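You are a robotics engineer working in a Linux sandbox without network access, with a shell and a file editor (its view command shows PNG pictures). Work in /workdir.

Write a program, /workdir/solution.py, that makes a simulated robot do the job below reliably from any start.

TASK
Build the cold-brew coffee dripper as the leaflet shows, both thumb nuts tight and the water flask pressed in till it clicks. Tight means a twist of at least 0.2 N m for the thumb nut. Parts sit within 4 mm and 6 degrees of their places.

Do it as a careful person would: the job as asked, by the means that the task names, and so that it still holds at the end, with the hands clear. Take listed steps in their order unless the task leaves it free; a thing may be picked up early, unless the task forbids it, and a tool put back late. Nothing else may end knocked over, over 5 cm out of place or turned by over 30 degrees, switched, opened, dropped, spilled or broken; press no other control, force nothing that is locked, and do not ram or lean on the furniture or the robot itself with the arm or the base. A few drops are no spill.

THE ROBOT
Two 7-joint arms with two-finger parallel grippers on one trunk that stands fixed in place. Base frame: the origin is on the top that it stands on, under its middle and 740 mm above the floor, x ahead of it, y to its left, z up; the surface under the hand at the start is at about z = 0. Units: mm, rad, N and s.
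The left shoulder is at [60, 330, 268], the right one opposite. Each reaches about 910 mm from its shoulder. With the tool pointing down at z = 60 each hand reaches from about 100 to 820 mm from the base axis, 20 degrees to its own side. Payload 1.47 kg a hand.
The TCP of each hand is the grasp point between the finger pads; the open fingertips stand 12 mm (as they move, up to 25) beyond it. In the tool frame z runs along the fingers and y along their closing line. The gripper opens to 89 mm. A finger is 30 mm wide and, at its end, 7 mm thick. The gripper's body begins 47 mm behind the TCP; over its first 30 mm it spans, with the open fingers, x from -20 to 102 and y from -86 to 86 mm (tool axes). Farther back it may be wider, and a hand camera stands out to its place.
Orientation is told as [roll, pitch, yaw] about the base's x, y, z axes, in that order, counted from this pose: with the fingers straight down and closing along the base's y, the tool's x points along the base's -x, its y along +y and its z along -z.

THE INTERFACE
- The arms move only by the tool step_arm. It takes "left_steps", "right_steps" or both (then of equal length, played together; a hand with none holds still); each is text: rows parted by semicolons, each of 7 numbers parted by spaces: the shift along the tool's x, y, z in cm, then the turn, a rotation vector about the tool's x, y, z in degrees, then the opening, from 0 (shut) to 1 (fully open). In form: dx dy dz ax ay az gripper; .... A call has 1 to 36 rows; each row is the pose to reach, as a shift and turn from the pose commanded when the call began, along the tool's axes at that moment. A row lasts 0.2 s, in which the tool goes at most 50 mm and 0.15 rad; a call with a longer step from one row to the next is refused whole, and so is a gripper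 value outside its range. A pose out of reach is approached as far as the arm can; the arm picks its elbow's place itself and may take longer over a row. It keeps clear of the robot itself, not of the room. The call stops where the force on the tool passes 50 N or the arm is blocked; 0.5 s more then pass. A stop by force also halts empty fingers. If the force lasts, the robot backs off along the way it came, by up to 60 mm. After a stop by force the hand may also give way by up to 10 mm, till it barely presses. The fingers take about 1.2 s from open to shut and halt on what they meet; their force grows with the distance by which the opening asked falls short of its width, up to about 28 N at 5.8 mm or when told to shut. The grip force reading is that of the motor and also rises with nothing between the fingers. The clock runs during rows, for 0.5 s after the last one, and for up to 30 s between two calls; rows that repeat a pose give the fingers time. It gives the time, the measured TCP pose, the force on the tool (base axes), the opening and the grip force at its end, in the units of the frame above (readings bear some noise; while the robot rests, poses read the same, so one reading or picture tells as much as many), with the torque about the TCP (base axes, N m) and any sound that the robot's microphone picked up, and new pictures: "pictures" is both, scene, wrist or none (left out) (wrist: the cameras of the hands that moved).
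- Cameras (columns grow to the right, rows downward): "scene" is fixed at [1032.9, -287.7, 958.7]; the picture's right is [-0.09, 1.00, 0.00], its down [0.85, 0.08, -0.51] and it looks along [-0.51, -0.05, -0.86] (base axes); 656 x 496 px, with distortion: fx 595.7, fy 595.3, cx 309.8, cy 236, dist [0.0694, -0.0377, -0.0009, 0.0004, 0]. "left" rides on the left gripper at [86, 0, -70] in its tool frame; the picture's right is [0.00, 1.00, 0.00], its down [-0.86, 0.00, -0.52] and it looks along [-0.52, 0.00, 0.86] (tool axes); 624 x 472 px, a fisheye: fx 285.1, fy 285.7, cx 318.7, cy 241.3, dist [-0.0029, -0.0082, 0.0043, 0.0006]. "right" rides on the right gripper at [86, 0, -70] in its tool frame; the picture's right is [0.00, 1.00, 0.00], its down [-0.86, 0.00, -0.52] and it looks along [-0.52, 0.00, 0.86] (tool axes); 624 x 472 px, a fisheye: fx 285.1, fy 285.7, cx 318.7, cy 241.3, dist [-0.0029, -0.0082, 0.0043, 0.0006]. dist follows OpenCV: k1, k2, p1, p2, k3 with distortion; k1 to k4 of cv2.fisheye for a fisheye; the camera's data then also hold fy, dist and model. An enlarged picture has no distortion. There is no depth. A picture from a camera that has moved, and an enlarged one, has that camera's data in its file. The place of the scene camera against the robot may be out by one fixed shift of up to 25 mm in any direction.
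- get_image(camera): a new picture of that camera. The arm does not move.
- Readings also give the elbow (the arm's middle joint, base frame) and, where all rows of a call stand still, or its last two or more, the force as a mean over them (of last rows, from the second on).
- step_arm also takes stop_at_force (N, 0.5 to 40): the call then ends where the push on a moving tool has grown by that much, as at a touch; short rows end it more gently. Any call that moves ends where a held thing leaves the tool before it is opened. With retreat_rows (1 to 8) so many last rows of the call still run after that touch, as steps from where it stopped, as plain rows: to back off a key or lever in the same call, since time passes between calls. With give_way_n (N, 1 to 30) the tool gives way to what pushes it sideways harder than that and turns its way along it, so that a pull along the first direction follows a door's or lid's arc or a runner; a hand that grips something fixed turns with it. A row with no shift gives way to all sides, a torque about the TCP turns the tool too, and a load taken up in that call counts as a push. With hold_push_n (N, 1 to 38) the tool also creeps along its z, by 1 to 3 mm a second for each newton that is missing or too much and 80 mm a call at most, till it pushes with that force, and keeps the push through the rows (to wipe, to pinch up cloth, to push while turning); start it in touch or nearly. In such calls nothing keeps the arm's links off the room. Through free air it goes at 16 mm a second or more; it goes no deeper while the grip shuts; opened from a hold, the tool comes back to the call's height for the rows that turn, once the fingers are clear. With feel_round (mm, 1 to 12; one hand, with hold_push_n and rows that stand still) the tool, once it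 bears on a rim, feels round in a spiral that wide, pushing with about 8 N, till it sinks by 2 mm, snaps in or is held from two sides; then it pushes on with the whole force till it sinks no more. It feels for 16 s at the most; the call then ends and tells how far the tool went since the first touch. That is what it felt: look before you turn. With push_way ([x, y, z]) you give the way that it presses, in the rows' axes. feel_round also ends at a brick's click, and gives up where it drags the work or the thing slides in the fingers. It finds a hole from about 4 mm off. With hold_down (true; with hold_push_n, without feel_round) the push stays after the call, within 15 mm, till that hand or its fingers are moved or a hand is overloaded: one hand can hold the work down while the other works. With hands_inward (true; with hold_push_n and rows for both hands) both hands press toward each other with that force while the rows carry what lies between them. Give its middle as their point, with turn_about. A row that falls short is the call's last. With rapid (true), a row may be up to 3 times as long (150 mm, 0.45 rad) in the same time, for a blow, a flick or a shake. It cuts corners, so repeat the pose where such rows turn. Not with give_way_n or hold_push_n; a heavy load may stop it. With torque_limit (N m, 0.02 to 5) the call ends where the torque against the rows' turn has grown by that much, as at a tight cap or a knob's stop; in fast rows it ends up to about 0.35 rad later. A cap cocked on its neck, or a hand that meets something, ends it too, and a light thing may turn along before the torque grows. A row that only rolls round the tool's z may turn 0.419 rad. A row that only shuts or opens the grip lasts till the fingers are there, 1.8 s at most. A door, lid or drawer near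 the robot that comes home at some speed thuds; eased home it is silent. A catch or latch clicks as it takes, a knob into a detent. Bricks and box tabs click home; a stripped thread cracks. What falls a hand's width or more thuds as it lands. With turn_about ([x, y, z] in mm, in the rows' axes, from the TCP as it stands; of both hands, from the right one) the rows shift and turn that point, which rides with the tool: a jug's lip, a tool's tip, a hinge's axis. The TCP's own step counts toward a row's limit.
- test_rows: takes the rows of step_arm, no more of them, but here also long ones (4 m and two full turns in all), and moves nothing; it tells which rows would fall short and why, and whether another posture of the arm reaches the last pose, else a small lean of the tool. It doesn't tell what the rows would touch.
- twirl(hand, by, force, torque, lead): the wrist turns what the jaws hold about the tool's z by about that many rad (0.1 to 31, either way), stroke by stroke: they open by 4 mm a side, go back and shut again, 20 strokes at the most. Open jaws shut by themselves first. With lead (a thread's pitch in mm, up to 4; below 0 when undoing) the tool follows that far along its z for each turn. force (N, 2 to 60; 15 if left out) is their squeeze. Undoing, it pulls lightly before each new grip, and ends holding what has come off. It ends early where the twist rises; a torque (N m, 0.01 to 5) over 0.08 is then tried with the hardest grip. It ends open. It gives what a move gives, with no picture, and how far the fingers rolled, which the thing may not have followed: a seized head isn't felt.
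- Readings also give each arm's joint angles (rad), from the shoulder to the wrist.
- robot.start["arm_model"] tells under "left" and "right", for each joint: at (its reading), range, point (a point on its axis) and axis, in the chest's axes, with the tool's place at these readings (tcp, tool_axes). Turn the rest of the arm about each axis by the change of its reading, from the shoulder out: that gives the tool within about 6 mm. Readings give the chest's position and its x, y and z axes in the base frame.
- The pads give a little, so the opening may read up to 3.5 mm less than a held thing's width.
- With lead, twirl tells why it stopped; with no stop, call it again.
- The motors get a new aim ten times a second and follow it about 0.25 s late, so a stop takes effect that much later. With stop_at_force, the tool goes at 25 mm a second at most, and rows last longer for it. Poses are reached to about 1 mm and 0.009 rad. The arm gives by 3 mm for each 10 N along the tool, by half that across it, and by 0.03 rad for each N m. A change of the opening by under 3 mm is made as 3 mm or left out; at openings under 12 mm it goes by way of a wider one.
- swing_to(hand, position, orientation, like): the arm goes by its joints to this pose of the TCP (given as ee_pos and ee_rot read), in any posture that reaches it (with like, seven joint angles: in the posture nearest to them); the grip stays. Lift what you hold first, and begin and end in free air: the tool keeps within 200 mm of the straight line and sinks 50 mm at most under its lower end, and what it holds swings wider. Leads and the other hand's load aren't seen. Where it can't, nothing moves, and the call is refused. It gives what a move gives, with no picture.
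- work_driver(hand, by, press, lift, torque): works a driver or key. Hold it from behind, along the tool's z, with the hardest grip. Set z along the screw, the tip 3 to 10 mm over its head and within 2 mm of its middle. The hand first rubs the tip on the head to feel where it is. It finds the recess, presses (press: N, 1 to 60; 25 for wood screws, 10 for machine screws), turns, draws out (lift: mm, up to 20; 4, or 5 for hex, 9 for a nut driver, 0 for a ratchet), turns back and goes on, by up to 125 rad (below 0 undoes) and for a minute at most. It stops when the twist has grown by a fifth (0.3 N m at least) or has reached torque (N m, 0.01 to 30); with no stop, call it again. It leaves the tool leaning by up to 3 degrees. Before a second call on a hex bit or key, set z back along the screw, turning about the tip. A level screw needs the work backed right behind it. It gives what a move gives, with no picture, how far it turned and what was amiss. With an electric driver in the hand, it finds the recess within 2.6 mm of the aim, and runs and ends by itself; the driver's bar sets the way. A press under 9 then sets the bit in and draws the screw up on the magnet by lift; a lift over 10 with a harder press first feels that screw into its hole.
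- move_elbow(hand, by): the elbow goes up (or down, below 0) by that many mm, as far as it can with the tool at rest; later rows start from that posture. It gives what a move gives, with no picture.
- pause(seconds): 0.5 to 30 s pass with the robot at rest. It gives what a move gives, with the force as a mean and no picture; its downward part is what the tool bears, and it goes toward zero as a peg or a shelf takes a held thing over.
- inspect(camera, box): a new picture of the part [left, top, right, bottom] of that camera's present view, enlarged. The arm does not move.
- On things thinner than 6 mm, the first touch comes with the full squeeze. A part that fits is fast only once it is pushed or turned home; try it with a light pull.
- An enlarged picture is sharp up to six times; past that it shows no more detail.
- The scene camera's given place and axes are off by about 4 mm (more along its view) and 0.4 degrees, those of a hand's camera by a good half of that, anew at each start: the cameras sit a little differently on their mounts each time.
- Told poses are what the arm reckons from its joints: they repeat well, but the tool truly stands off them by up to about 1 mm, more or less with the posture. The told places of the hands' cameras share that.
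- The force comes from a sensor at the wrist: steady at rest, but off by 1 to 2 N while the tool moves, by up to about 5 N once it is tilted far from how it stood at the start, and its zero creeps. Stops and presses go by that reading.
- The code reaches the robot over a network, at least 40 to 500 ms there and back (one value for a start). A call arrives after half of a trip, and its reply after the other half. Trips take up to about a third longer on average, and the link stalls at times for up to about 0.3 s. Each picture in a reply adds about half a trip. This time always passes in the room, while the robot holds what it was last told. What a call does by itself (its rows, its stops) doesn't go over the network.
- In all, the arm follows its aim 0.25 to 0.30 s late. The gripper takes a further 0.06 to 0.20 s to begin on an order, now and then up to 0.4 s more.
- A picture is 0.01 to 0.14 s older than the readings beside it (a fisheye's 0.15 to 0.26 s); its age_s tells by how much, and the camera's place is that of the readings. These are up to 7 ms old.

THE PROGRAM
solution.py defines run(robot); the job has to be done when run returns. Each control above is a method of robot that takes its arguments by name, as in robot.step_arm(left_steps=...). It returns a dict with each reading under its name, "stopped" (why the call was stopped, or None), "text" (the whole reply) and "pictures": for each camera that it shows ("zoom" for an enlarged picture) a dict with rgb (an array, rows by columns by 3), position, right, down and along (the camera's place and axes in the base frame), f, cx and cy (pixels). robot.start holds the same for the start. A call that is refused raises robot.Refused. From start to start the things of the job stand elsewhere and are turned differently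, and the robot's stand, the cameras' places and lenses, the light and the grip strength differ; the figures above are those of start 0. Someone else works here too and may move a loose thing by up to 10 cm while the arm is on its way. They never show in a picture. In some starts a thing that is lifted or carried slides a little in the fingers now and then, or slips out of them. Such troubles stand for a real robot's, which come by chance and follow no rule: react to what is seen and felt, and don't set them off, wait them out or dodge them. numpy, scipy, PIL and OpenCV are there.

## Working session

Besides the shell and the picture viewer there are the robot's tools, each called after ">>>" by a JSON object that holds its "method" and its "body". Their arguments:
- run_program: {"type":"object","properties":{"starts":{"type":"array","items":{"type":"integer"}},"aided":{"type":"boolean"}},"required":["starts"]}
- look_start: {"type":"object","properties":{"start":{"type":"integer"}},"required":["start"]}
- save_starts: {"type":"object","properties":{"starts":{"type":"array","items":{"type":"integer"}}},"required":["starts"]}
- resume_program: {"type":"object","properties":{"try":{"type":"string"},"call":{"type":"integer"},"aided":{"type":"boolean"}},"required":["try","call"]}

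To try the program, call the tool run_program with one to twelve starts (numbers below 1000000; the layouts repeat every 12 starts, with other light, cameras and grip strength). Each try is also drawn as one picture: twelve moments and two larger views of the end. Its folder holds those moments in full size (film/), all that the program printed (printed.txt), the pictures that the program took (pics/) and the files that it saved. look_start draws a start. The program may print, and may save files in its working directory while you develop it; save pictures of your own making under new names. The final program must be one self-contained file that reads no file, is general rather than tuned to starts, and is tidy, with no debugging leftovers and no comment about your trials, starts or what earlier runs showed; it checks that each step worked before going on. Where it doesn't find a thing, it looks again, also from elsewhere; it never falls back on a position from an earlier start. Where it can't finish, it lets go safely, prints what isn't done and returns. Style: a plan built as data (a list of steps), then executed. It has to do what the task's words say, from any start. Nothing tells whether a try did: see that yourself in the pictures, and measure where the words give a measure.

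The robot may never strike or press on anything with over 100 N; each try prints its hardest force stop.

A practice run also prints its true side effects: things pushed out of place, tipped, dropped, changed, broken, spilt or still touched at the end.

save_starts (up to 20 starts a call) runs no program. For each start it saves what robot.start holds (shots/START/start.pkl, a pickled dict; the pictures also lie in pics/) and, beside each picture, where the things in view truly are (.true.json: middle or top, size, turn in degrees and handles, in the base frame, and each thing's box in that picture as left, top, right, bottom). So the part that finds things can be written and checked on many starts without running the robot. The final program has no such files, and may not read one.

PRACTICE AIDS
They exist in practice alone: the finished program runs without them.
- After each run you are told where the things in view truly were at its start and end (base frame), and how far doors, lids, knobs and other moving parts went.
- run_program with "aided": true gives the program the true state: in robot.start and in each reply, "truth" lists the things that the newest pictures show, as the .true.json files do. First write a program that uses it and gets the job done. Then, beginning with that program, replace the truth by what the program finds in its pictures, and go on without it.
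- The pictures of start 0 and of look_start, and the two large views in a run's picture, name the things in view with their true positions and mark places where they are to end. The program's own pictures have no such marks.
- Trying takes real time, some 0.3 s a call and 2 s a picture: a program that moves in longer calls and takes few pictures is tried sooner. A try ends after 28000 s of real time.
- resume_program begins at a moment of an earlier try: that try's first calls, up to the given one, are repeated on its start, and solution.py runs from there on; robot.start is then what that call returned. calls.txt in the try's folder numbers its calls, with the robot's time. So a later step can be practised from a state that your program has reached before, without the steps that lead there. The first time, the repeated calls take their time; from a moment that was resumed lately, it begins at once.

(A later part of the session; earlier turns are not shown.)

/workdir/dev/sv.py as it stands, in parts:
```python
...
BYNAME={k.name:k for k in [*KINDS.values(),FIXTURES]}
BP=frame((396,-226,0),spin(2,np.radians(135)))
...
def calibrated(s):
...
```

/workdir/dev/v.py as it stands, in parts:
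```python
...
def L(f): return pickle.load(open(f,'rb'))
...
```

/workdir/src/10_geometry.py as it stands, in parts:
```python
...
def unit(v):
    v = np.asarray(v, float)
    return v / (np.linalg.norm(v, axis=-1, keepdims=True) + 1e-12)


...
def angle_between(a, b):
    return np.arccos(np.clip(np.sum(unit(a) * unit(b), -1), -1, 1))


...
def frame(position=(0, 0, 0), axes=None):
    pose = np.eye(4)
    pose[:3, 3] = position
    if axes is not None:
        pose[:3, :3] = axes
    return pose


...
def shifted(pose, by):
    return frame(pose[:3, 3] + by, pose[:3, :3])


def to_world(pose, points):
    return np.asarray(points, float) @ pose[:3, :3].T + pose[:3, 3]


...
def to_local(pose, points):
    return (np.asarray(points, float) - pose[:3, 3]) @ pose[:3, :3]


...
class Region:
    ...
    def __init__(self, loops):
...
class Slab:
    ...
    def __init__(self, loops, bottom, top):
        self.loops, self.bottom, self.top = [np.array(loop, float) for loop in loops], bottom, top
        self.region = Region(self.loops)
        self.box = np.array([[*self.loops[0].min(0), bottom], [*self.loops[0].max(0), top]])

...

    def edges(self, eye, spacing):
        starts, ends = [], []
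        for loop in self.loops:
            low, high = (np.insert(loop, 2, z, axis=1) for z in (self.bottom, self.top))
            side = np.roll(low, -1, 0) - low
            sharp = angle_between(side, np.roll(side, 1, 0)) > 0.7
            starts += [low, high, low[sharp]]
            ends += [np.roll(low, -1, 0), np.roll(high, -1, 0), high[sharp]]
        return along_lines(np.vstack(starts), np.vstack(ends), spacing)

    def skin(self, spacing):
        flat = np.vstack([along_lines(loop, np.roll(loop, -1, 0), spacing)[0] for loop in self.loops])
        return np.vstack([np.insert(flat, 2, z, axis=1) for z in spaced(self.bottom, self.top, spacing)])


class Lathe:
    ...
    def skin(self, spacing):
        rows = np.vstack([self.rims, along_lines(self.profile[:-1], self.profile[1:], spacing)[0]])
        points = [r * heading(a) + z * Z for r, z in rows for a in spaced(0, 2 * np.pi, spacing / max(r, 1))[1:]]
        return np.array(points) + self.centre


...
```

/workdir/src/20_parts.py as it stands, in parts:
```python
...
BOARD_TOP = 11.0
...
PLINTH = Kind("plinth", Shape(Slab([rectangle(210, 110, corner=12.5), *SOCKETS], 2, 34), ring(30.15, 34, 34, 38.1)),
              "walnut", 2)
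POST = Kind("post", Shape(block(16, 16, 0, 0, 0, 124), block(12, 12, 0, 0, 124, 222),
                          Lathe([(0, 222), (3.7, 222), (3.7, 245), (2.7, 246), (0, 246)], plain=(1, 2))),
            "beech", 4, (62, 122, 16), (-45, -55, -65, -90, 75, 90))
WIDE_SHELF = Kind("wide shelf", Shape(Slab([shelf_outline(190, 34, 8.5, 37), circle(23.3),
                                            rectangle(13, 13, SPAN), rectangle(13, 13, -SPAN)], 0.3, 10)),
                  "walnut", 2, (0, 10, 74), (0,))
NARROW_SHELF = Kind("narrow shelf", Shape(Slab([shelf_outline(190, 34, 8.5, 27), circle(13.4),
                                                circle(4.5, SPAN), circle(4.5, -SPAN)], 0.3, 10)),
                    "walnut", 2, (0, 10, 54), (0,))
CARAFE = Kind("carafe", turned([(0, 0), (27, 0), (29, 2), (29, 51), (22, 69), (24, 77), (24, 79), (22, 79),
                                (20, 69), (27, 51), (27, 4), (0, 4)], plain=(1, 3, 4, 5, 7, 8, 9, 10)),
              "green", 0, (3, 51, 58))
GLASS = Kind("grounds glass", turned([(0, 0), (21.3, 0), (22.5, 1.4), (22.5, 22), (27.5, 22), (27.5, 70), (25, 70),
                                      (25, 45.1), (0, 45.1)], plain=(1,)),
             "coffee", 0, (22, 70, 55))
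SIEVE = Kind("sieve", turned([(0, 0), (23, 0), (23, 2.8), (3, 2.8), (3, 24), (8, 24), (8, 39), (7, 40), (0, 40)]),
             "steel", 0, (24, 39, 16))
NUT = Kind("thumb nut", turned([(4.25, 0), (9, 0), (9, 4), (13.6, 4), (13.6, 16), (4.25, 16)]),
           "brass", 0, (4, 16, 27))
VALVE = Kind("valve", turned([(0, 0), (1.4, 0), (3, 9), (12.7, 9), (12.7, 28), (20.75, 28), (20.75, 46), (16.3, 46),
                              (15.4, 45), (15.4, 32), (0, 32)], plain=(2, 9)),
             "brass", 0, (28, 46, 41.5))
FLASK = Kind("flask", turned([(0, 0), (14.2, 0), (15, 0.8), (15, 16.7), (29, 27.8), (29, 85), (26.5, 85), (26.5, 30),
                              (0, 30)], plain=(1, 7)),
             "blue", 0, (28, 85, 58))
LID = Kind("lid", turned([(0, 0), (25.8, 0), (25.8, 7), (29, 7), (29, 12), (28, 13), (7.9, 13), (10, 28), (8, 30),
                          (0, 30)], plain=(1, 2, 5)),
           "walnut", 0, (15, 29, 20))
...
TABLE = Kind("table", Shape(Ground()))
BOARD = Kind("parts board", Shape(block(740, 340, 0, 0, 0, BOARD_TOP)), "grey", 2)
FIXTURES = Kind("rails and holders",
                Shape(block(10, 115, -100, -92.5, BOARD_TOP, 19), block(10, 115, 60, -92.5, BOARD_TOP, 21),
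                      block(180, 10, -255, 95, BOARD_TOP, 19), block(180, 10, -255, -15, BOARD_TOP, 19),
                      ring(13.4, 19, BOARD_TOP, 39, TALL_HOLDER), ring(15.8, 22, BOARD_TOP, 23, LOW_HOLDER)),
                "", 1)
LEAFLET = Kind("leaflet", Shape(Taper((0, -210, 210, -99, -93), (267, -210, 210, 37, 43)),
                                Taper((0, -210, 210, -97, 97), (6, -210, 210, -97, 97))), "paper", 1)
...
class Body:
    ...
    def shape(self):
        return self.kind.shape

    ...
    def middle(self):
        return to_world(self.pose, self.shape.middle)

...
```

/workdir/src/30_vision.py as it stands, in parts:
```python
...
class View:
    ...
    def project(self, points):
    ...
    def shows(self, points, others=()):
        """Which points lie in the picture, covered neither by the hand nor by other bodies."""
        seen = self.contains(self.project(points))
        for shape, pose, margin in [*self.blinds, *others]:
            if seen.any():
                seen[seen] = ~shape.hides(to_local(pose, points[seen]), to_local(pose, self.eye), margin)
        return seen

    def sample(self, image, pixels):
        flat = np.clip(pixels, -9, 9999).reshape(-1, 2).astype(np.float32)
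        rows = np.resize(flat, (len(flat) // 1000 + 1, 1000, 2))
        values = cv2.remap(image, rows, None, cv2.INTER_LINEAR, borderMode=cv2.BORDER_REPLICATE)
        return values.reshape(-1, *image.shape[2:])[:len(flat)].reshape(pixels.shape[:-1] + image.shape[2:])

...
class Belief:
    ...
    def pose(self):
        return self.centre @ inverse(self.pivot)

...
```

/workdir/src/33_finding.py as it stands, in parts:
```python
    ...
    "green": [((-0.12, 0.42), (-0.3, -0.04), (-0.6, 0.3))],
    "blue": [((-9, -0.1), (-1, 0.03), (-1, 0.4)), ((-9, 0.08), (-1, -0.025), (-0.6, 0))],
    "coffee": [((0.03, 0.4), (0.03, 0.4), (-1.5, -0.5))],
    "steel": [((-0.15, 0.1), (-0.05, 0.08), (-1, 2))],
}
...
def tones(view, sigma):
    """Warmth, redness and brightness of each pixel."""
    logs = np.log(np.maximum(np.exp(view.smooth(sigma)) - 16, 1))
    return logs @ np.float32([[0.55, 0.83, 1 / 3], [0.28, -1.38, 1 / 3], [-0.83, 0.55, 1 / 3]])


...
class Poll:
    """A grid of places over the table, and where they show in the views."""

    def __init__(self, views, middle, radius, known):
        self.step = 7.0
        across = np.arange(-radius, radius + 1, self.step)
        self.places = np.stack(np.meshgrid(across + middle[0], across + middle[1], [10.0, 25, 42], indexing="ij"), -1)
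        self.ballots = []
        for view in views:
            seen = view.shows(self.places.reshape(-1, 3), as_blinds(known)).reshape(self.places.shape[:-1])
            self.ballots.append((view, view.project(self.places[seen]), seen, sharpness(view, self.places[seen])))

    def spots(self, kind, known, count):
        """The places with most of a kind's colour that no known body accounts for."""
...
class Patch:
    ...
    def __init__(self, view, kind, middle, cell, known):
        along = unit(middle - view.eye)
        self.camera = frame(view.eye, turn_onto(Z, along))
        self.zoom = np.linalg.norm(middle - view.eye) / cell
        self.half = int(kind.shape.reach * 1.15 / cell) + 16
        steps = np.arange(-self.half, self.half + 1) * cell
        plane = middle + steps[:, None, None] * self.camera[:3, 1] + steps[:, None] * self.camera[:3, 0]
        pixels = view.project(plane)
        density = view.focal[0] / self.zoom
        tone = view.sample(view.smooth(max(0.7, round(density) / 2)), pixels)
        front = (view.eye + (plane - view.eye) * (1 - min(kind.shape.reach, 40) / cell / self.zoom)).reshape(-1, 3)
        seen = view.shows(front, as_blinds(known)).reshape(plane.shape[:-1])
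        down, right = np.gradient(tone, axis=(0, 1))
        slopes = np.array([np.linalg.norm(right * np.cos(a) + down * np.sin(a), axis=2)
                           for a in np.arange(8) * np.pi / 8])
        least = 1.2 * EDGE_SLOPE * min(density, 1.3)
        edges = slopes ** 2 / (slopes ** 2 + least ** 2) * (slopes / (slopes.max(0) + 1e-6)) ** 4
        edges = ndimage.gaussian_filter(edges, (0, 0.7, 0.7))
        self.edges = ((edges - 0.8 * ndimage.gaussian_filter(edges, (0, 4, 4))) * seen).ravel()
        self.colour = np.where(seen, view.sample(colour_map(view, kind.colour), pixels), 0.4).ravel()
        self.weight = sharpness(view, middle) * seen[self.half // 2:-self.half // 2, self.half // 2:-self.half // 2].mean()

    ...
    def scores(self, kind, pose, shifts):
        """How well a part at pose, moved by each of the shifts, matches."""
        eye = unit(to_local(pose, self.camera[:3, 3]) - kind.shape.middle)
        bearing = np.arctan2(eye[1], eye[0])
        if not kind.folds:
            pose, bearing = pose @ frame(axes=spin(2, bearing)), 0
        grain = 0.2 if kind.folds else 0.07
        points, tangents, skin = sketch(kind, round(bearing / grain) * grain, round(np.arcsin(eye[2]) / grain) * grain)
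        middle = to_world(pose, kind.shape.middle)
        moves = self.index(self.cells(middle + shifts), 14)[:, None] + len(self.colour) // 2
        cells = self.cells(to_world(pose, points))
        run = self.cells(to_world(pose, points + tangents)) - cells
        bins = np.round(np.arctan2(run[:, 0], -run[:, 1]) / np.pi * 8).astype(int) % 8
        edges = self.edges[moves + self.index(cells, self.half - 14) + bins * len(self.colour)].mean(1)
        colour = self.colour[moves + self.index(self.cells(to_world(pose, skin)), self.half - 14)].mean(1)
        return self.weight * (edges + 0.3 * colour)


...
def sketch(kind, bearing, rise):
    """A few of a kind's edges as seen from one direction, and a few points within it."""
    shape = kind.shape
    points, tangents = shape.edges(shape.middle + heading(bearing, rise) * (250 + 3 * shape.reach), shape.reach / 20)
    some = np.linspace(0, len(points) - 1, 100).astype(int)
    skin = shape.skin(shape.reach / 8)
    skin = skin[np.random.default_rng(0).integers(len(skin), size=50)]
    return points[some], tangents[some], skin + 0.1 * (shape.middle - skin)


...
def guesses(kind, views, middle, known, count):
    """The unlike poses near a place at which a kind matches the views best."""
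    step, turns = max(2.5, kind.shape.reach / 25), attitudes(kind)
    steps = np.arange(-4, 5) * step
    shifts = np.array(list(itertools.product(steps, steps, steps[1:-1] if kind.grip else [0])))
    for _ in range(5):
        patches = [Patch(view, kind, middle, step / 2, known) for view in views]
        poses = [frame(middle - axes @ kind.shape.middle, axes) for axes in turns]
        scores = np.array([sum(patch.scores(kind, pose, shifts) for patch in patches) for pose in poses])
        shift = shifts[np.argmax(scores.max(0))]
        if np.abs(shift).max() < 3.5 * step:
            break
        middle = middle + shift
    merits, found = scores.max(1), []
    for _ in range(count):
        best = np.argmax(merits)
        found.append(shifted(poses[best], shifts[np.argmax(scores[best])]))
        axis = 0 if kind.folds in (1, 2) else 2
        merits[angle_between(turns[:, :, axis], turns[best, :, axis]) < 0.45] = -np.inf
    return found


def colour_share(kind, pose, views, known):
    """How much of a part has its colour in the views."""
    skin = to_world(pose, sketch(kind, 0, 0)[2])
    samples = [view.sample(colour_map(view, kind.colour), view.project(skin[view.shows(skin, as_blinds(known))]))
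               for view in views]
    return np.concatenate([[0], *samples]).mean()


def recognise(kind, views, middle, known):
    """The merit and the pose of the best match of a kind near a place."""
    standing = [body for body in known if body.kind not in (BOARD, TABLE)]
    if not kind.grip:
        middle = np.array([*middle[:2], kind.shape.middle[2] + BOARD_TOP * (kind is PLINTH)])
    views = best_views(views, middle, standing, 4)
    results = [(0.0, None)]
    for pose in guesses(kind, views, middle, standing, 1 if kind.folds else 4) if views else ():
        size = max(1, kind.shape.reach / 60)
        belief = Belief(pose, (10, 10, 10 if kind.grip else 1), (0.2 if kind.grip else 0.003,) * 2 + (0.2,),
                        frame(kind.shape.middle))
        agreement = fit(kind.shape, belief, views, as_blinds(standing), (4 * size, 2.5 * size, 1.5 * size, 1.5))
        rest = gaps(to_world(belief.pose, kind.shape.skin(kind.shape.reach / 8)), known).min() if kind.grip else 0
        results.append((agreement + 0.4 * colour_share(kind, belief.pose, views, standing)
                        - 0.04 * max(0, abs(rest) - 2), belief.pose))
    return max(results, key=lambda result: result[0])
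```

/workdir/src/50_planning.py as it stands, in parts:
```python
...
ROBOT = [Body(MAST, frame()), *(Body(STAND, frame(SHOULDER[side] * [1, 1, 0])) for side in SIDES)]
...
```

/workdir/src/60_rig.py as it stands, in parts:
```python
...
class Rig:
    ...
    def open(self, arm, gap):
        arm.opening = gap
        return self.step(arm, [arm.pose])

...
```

View /workdir/pics/m.png

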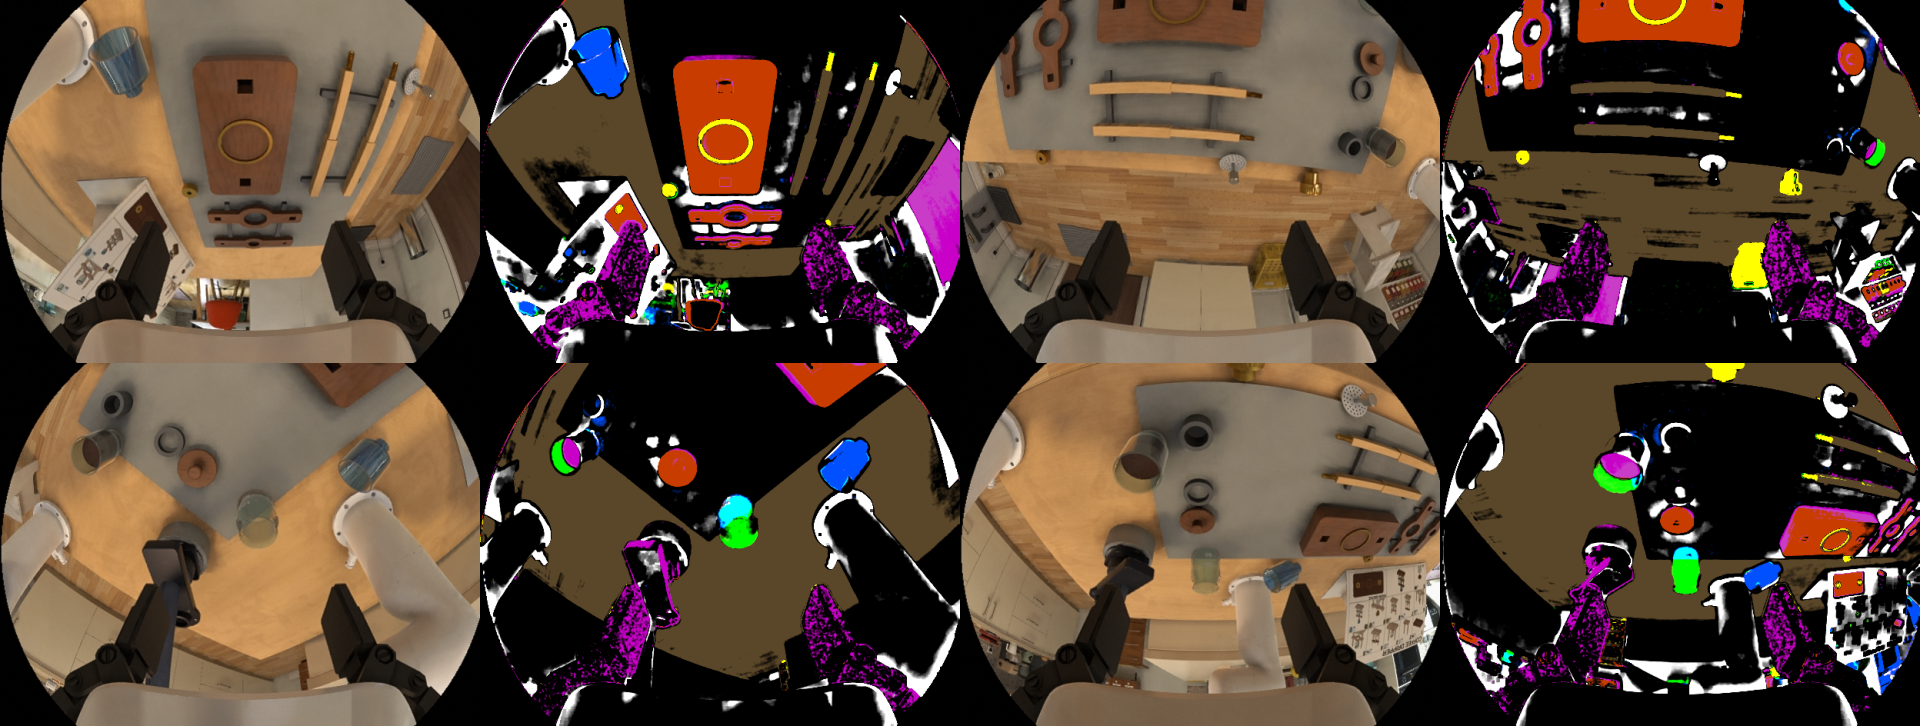

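```bash
cd /workdir && python3 - <<'E'
p='/workdir/src/33_finding.py'; s=open(p).read()
s=s.replace('''"blue": [((-9, -0.1), (-1, 0.03), (-1, 0.4)), ((-9, 0.08), (-1, -0.025), (-0.6, 0))],''','''"blue": [((-9, -0.09), (-1, 0.03), (-1, 0.4)), ((-9, 0.1), (-0.06, -0.015), (-0.8, -0.25))],''')
s=s.replace('"steel": [((-0.15, 0.1), (-0.05, 0.08), (-1, 2))]','"steel": [((-0.15, 0.1), (-0.05, 0.08), (0, 2))]')
open(p,'w').write(s)
E
cd dev; cat > t5.py <<'E'
from sv import *
REF=L('ref.pkl')
def grey_of(vs,board):
    rng=np.random.default_rng(0); p=to_world(board,np.c_[rng.uniform(-360,360,1500),rng.uniform(-160,160,1500),np.full(1500,11)])
    return np.median(np.vstack([v.sample(tones(v,.8),v.project(p[v.shows(p)])) for v in vs]),0)
def one(s):
    V,P,info=calibrated(s); out=[]
    vs=[v for v in V if v.tag=='wide' and v.cam=='right']; g=grey_of(vs,BP)
    for v in vs: v.grey=g
    ref=[Body(BYNAME[n],p) for n,p,a in REF[s]]; board=[b for b in ref if b.kind is BOARD][0]
    known=[Body(TABLE,board.pose),board,Body(FIXTURES,board.pose),*[b for b in ref if b.kind is LEAFLET],*ROBOT]
    t=time.time(); poll=Poll(vs,board.middle,500,[b for b in known if b.kind is LEAFLET]); out.append('%d poll %.1f'%(s,time.time()-t))
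    for k,n in ((PLINTH,1),(WIDE_SHELF,1),(NARROW_SHELF,1),(POST,2),(FLASK,1),(LID,1),(GLASS,1),(CARAFE,1),(VALVE,1),(NUT,2),(SIEVE,1)):
        t=time.time(); res=[]
        for sp in poll.spots(k,known,n+3):
            m,p=recognise(k,vs,sp,known)
            if p is None: continue
            b=Body(k,p); r=min([r for r in ref if r.kind is k],key=lambda r:np.linalg.norm(r.middle-b.middle))
            ax=0 if k.folds==2 else 2; an=np.degrees(angle_between(p[:3,ax],r.pose[:3,ax])); an=min(an,180-an) if k.folds==2 else an
            res.append((m,np.linalg.norm(r.middle-b.middle),an,b))
        best=sorted(res,key=lambda r:-r[0])[:n]
        known+=[r[3] for r in best]
        out.append('  %s %-13s %4.1fs '%('BAD' if len(best)<n or any(r[1]>3 or r[2]>6 for r in best) else '   ',k.name,time.time()-t)+' | '.join('%.2f %.0f %.0f'%r[:3] for r in res))
    return '\n'.join(out)
if __name__=='__main__':
    from multiprocessing import Pool
    for r in Pool(2).imap(one,[int(a) for a in sys.argv[1:]]): print(r)
E
time OMP_NUM_THREADS=1 python3 t5.py 2 9
```

```text
2 poll 1.1
      plinth         4.0s 1.15 1 0 | 0.19 320 81 | 0.43 272 87 | 0.47 529 54
      wide shelf     2.6s 0.39 499 2 | 0.78 110 0 | 1.14 1 0 | 0.52 215 62
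      narrow shelf   5.1s 0.43 614 3 | 1.16 0 0 | 0.59 110 0 | 0.48 110 1
      post          14.6s 1.11 8 0 | 1.16 1 0 | 0.80 26 179 | 1.18 0 0 | 1.16 1 0
      flask          2.6s 0.97 0 0
      lid            4.8s 1.14 1 3 | 0.52 503 26 | 0.64 489 147
      grounds glass 10.9s 0.66 608 37 | 0.07 624 90 | 0.74 0 0
      carafe         2.7s 0.90 1 1
      valve          6.8s 1.00 1 1 | 0.44 524 174 | 0.14 512 112 | 0.34 152 35
      thumb nut      5.8s 1.05 1 1 | 1.20 0 0 | 0.62 510 23 | 0.53 371 68 | 0.67 500 42
  BAD sieve          6.3s 0.62 559 88 | 0.22 16 135 | 0.46 617 130 | 0.64 553 150
9 poll 1.0
      plinth         4.3s 1.08 1 0 | 1.09 1 0 | 0.40 245 71 | 0.38 275 89
      wide shelf     3.5s 0.76 110 0 | 0.22 474 89 | 1.14 0 0
      narrow shelf   5.0s 0.18 579 88 | 1.10 0 0 | 0.40 108 3
      post          11.8s 0.77 37 0 | 1.09 1 0 | 1.05 1 0 | 1.03 2 0 | 1.09 1 0
      flask          2.4s 0.92 1 1
      lid            6.7s 0.72 408 60 | 0.93 0 3 | 0.57 590 124
      grounds glass  8.1s 0.51 692 80 | 0.10 735 157 | 0.73 1 1
  BAD carafe         1.6s 0.79 4 6
      valve          5.0s 0.96 1 2 | 0.39 514 126
  BAD thumb nut      4.2s 1.02 3 175 | 0.83 3 177
  BAD sieve          6.4s 0.30 653 106 | 0.61 513 41 | 0.17 15 40 | 0.63 510 49
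real	1m8.856s
user	2m8.225s
sys	0m0.875s
```

```bash
cd /workdir && python3 - <<'E'
p='/workdir/src/33_finding.py'; s=open(p).read()
s=s.replace('''    def __init__(self, views, middle, radius, known):
        self.step = 7.0
        across = np.arange(-radius, radius + 1, self.step)
        self.places = np.stack(np.meshgrid(across + middle[0], across + middle[1], [10.0, 25, 42], indexing="ij"), -1)
''','''    def __init__(self, views, area, reach, known, step=7.0):
        self.step = step
        lines = [np.arange(-half, half + 1, step) for half in reach]
        self.places = to_world(area, np.stack(np.meshgrid(*lines, [10.0, 25, 42], indexing="ij"), -1))
''')
s=s.replace('''        eye = unit(to_local(pose, self.camera[:3, 3]) - kind.shape.middle)''','''        eye = unit(to_local(pose, self.camera[:3, 3]) - kind.shape.centroid)''')
s=s.replace("middle = to_world(pose, kind.shape.middle)\n        moves","middle = to_world(pose, kind.shape.centroid)\n        moves")
s=s.replace("shape.edges(shape.middle + heading","shape.edges(shape.centroid + heading")
s=s.replace("skin + 0.1 * (shape.middle - skin)","skin + 0.1 * (shape.centroid - skin)")
s=s.replace("frame(middle - axes @ kind.shape.middle, axes)","frame(middle - axes @ kind.shape.centroid, axes)")
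s=s.replace("kind.shape.middle[2] + BOARD_TOP","kind.shape.centroid[2] + BOARD_TOP")
s=s.replace("kind.shape.reach * 1.15 / cell","kind.shape.reach * 1.25 / cell")
s=s.replace("found.append(shifted(poses[best], shifts[np.argmax(scores[best])]))","found.append((merits[best] / (sum(patch.weight for patch in patches) + 0.1),\n                      shifted(poses[best], shifts[np.argmax(scores[best])])))")
s=s.replace("for pose in guesses(","for match, pose in guesses(")
s=s.replace('''        results.append((agreement + 0.4 * colour_share(kind, belief.pose, views, standing)
                        - 0.04 * max(0, abs(rest) - 2), belief.pose))''','''        results.append((agreement + 0.4 * colour_share(kind, belief.pose, views, standing) + match
                        - 0.04 * max(0, abs(rest) - 2), belief.pose, match, agreement))''')
s=s.replace("results = [(0.0, None)]","results = [(0.0, None, 0, 0)]")
open(p,'w').write(s)
p='/workdir/src/10_geometry.py'; s=open(p).read()
s=s.replace('''    def edges(self, eye, spacing):
        """Creases''','''    @functools.cached_property
    def centroid(self):
        return self.skin(self.reach / 20).mean(0)

    def edges(self, eye, spacing):
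        """Creases''')
open(p,'w').write(s)
p='/workdir/dev/t5.py'; s=open(p).read()
s=s.replace("Poll(vs,board.middle,500,","Poll(vs,board.pose,(530,340),").replace("m,p=recognise","m,p,ma,ag=recognise").replace("an,b))","an,b,ma,ag))\n            if sum(r[0]>1.35 for r in res)>=1: break")
s=s.replace("'%.2f %.0f %.0f'%r[:3]","'%.2f %.0f %.0f (%.2f %.2f)'%(r[:3]+r[4:])").replace("(POST,2)","(POST,1),(POST,1)").replace("(NUT,2)","(NUT,1),(NUT,1)")
open(p,'w').write(s)
E
cd dev; time OMP_NUM_THREADS=1 python3 t5.py 2 9 5 8
```

```text
2 poll 0.9
      plinth         1.7s 1.75 1 0 (0.60 0.81)
      wide shelf     2.5s 0.57 498 2 (0.20 0.26) | 1.18 110 0 (0.40 0.48) | 1.66 1 0 (0.52 0.82)
      narrow shelf   3.1s 0.66 613 2 (0.21 0.30) | 0.75 81 9 (0.24 0.34) | 1.68 0 0 (0.52 0.84)
      post           4.3s 1.68 1 0 (0.52 0.81)
      post           5.5s 1.00 108 179 (0.29 0.44) | 1.63 2 0 (0.47 0.81)
      flask          1.8s 1.41 0 0 (0.44 0.71)
      lid            1.3s 1.73 1 3 (0.61 0.73)
      grounds glass  4.7s 1.10 0 0 (0.36 0.66)
      carafe         1.6s 1.41 0 1 (0.47 0.63)
      valve          1.6s 1.48 1 1 (0.47 0.65)
      thumb nut      1.3s 1.60 1 1 (0.55 0.71)
      thumb nut      0.9s 1.85 0 0 (0.65 0.84)
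      sieve          5.6s 0.86 561 83 (0.27 0.31) | 1.30 1 1 (0.45 0.64) | 0.91 631 81 (0.26 0.38) | 0.85 552 125 (0.23 0.44)
9 poll 0.8
      plinth         1.6s 1.69 1 0 (0.61 0.75)
      wide shelf     3.7s 0.14 252 72 (0.27 0.26) | 1.19 110 0 (0.43 0.44) | 0.48 469 90 (0.17 0.23) | 1.67 0 0 (0.52 0.82)
      narrow shelf   2.5s 0.58 591 89 (0.20 0.29) | 1.65 0 0 (0.54 0.75)
      post           6.4s 1.10 82 179 (0.40 0.41) | 1.61 1 0 (0.51 0.74)
      post           4.5s 1.50 2 0 (0.48 0.66)
      flask          2.6s 1.35 1 1 (0.44 0.56)
      lid            2.9s 1.01 401 150 (0.37 0.28) | 1.41 0 0 (0.47 0.58)
      grounds glass  4.3s 0.98 1 1 (0.26 0.62)
  BAD carafe         1.5s 1.14 4 6 (0.35 0.50)
      valve          1.4s 1.51 0 1 (0.58 0.61)
  BAD thumb nut      0.9s 1.62 3 175 (0.61 0.69)
  BAD thumb nut      3.3s 1.31 5 178 (0.53 0.55) | 0.04 502 72 (0.35 0.35) | 1.51 3 177 (0.55 0.62)
      sieve          4.6s 0.91 513 41 (0.31 0.30) | 1.21 0 0 (0.47 0.56) | 0.90 611 145 (0.23 0.44) | 0.83 483 108 (0.23 0.44)
5 poll 0.8
      plinth         1.3s 1.74 1 0 (0.60 0.80)
      wide shelf     2.6s 0.53 458 90 (0.18 0.26) | 1.18 110 0 (0.41 0.48) | 1.64 0 0 (0.49 0.83)
      narrow shelf   2.3s 0.61 578 90 (0.23 0.27) | 0.74 82 11 (0.25 0.33) | 1.68 0 0 (0.53 0.83)
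      post           4.6s 1.65 0 0 (0.50 0.80)
      post           4.6s 0.91 72 1 (0.32 0.35) | 1.64 2 0 (0.48 0.82)
      flask          1.5s 1.40 0 0 (0.48 0.58)
      lid            1.1s 1.54 0 0 (0.54 0.62)
      grounds glass  4.6s 0.97 1 0 (0.27 0.61)
  BAD carafe         1.4s 1.16 4 3 (0.37 0.56)
      valve          1.3s 1.55 0 0 (0.53 0.69)
      thumb nut      1.0s 1.75 0 0 (0.62 0.77)
      thumb nut      0.9s 1.74 0 1 (0.62 0.79)
  BAD sieve          6.5s 0.86 776 125 (0.27 0.36) | 0.84 428 121 (0.24 0.45) | 0.80 637 66 (0.26 0.30) | 0.98 885 163 (0.23 0.52)
8 poll 0.8
      plinth         1.3s 1.75 1 0 (0.61 0.80)
      wide shelf     2.2s 0.46 584 77 (0.18 0.22) | 1.16 110 0 (0.40 0.47) | 1.70 0 0 (0.51 0.87)
      narrow shelf   3.5s 0.63 682 78 (0.21 0.32) | 0.74 80 11 (0.24 0.34) | 0.66 241 79 (0.26 0.34) | 1.72 0 0 (0.54 0.84)
      post           4.2s 1.67 2 0 (0.52 0.79)
      post           4.3s 0.91 68 1 (0.33 0.35) | 1.61 2 0 (0.49 0.79)
      flask          2.2s 1.44 1 1 (0.43 0.65)
      lid            1.2s 1.67 0 0 (0.58 0.71)
      grounds glass  3.9s 1.06 0 0 (0.35 0.58) | 0.57 516 121 (0.18 0.32)
      carafe         1.4s 1.33 1 2 (0.41 0.62)
      valve          1.1s 1.54 1 3 (0.54 0.62)
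      thumb nut      1.0s 1.61 0 1 (0.56 0.72)
      thumb nut      1.1s 1.63 0 0 (0.55 0.71)
  BAD sieve          5.6s 0.87 375 116 (0.24 0.42) | 0.81 726 69 (0.26 0.36) | 0.85 539 50 (0.29 0.35) | 0.87 648 62 (0.29 0.33)
real	1m17.945s
user	2m28.645s
sys	0m1.109s
```

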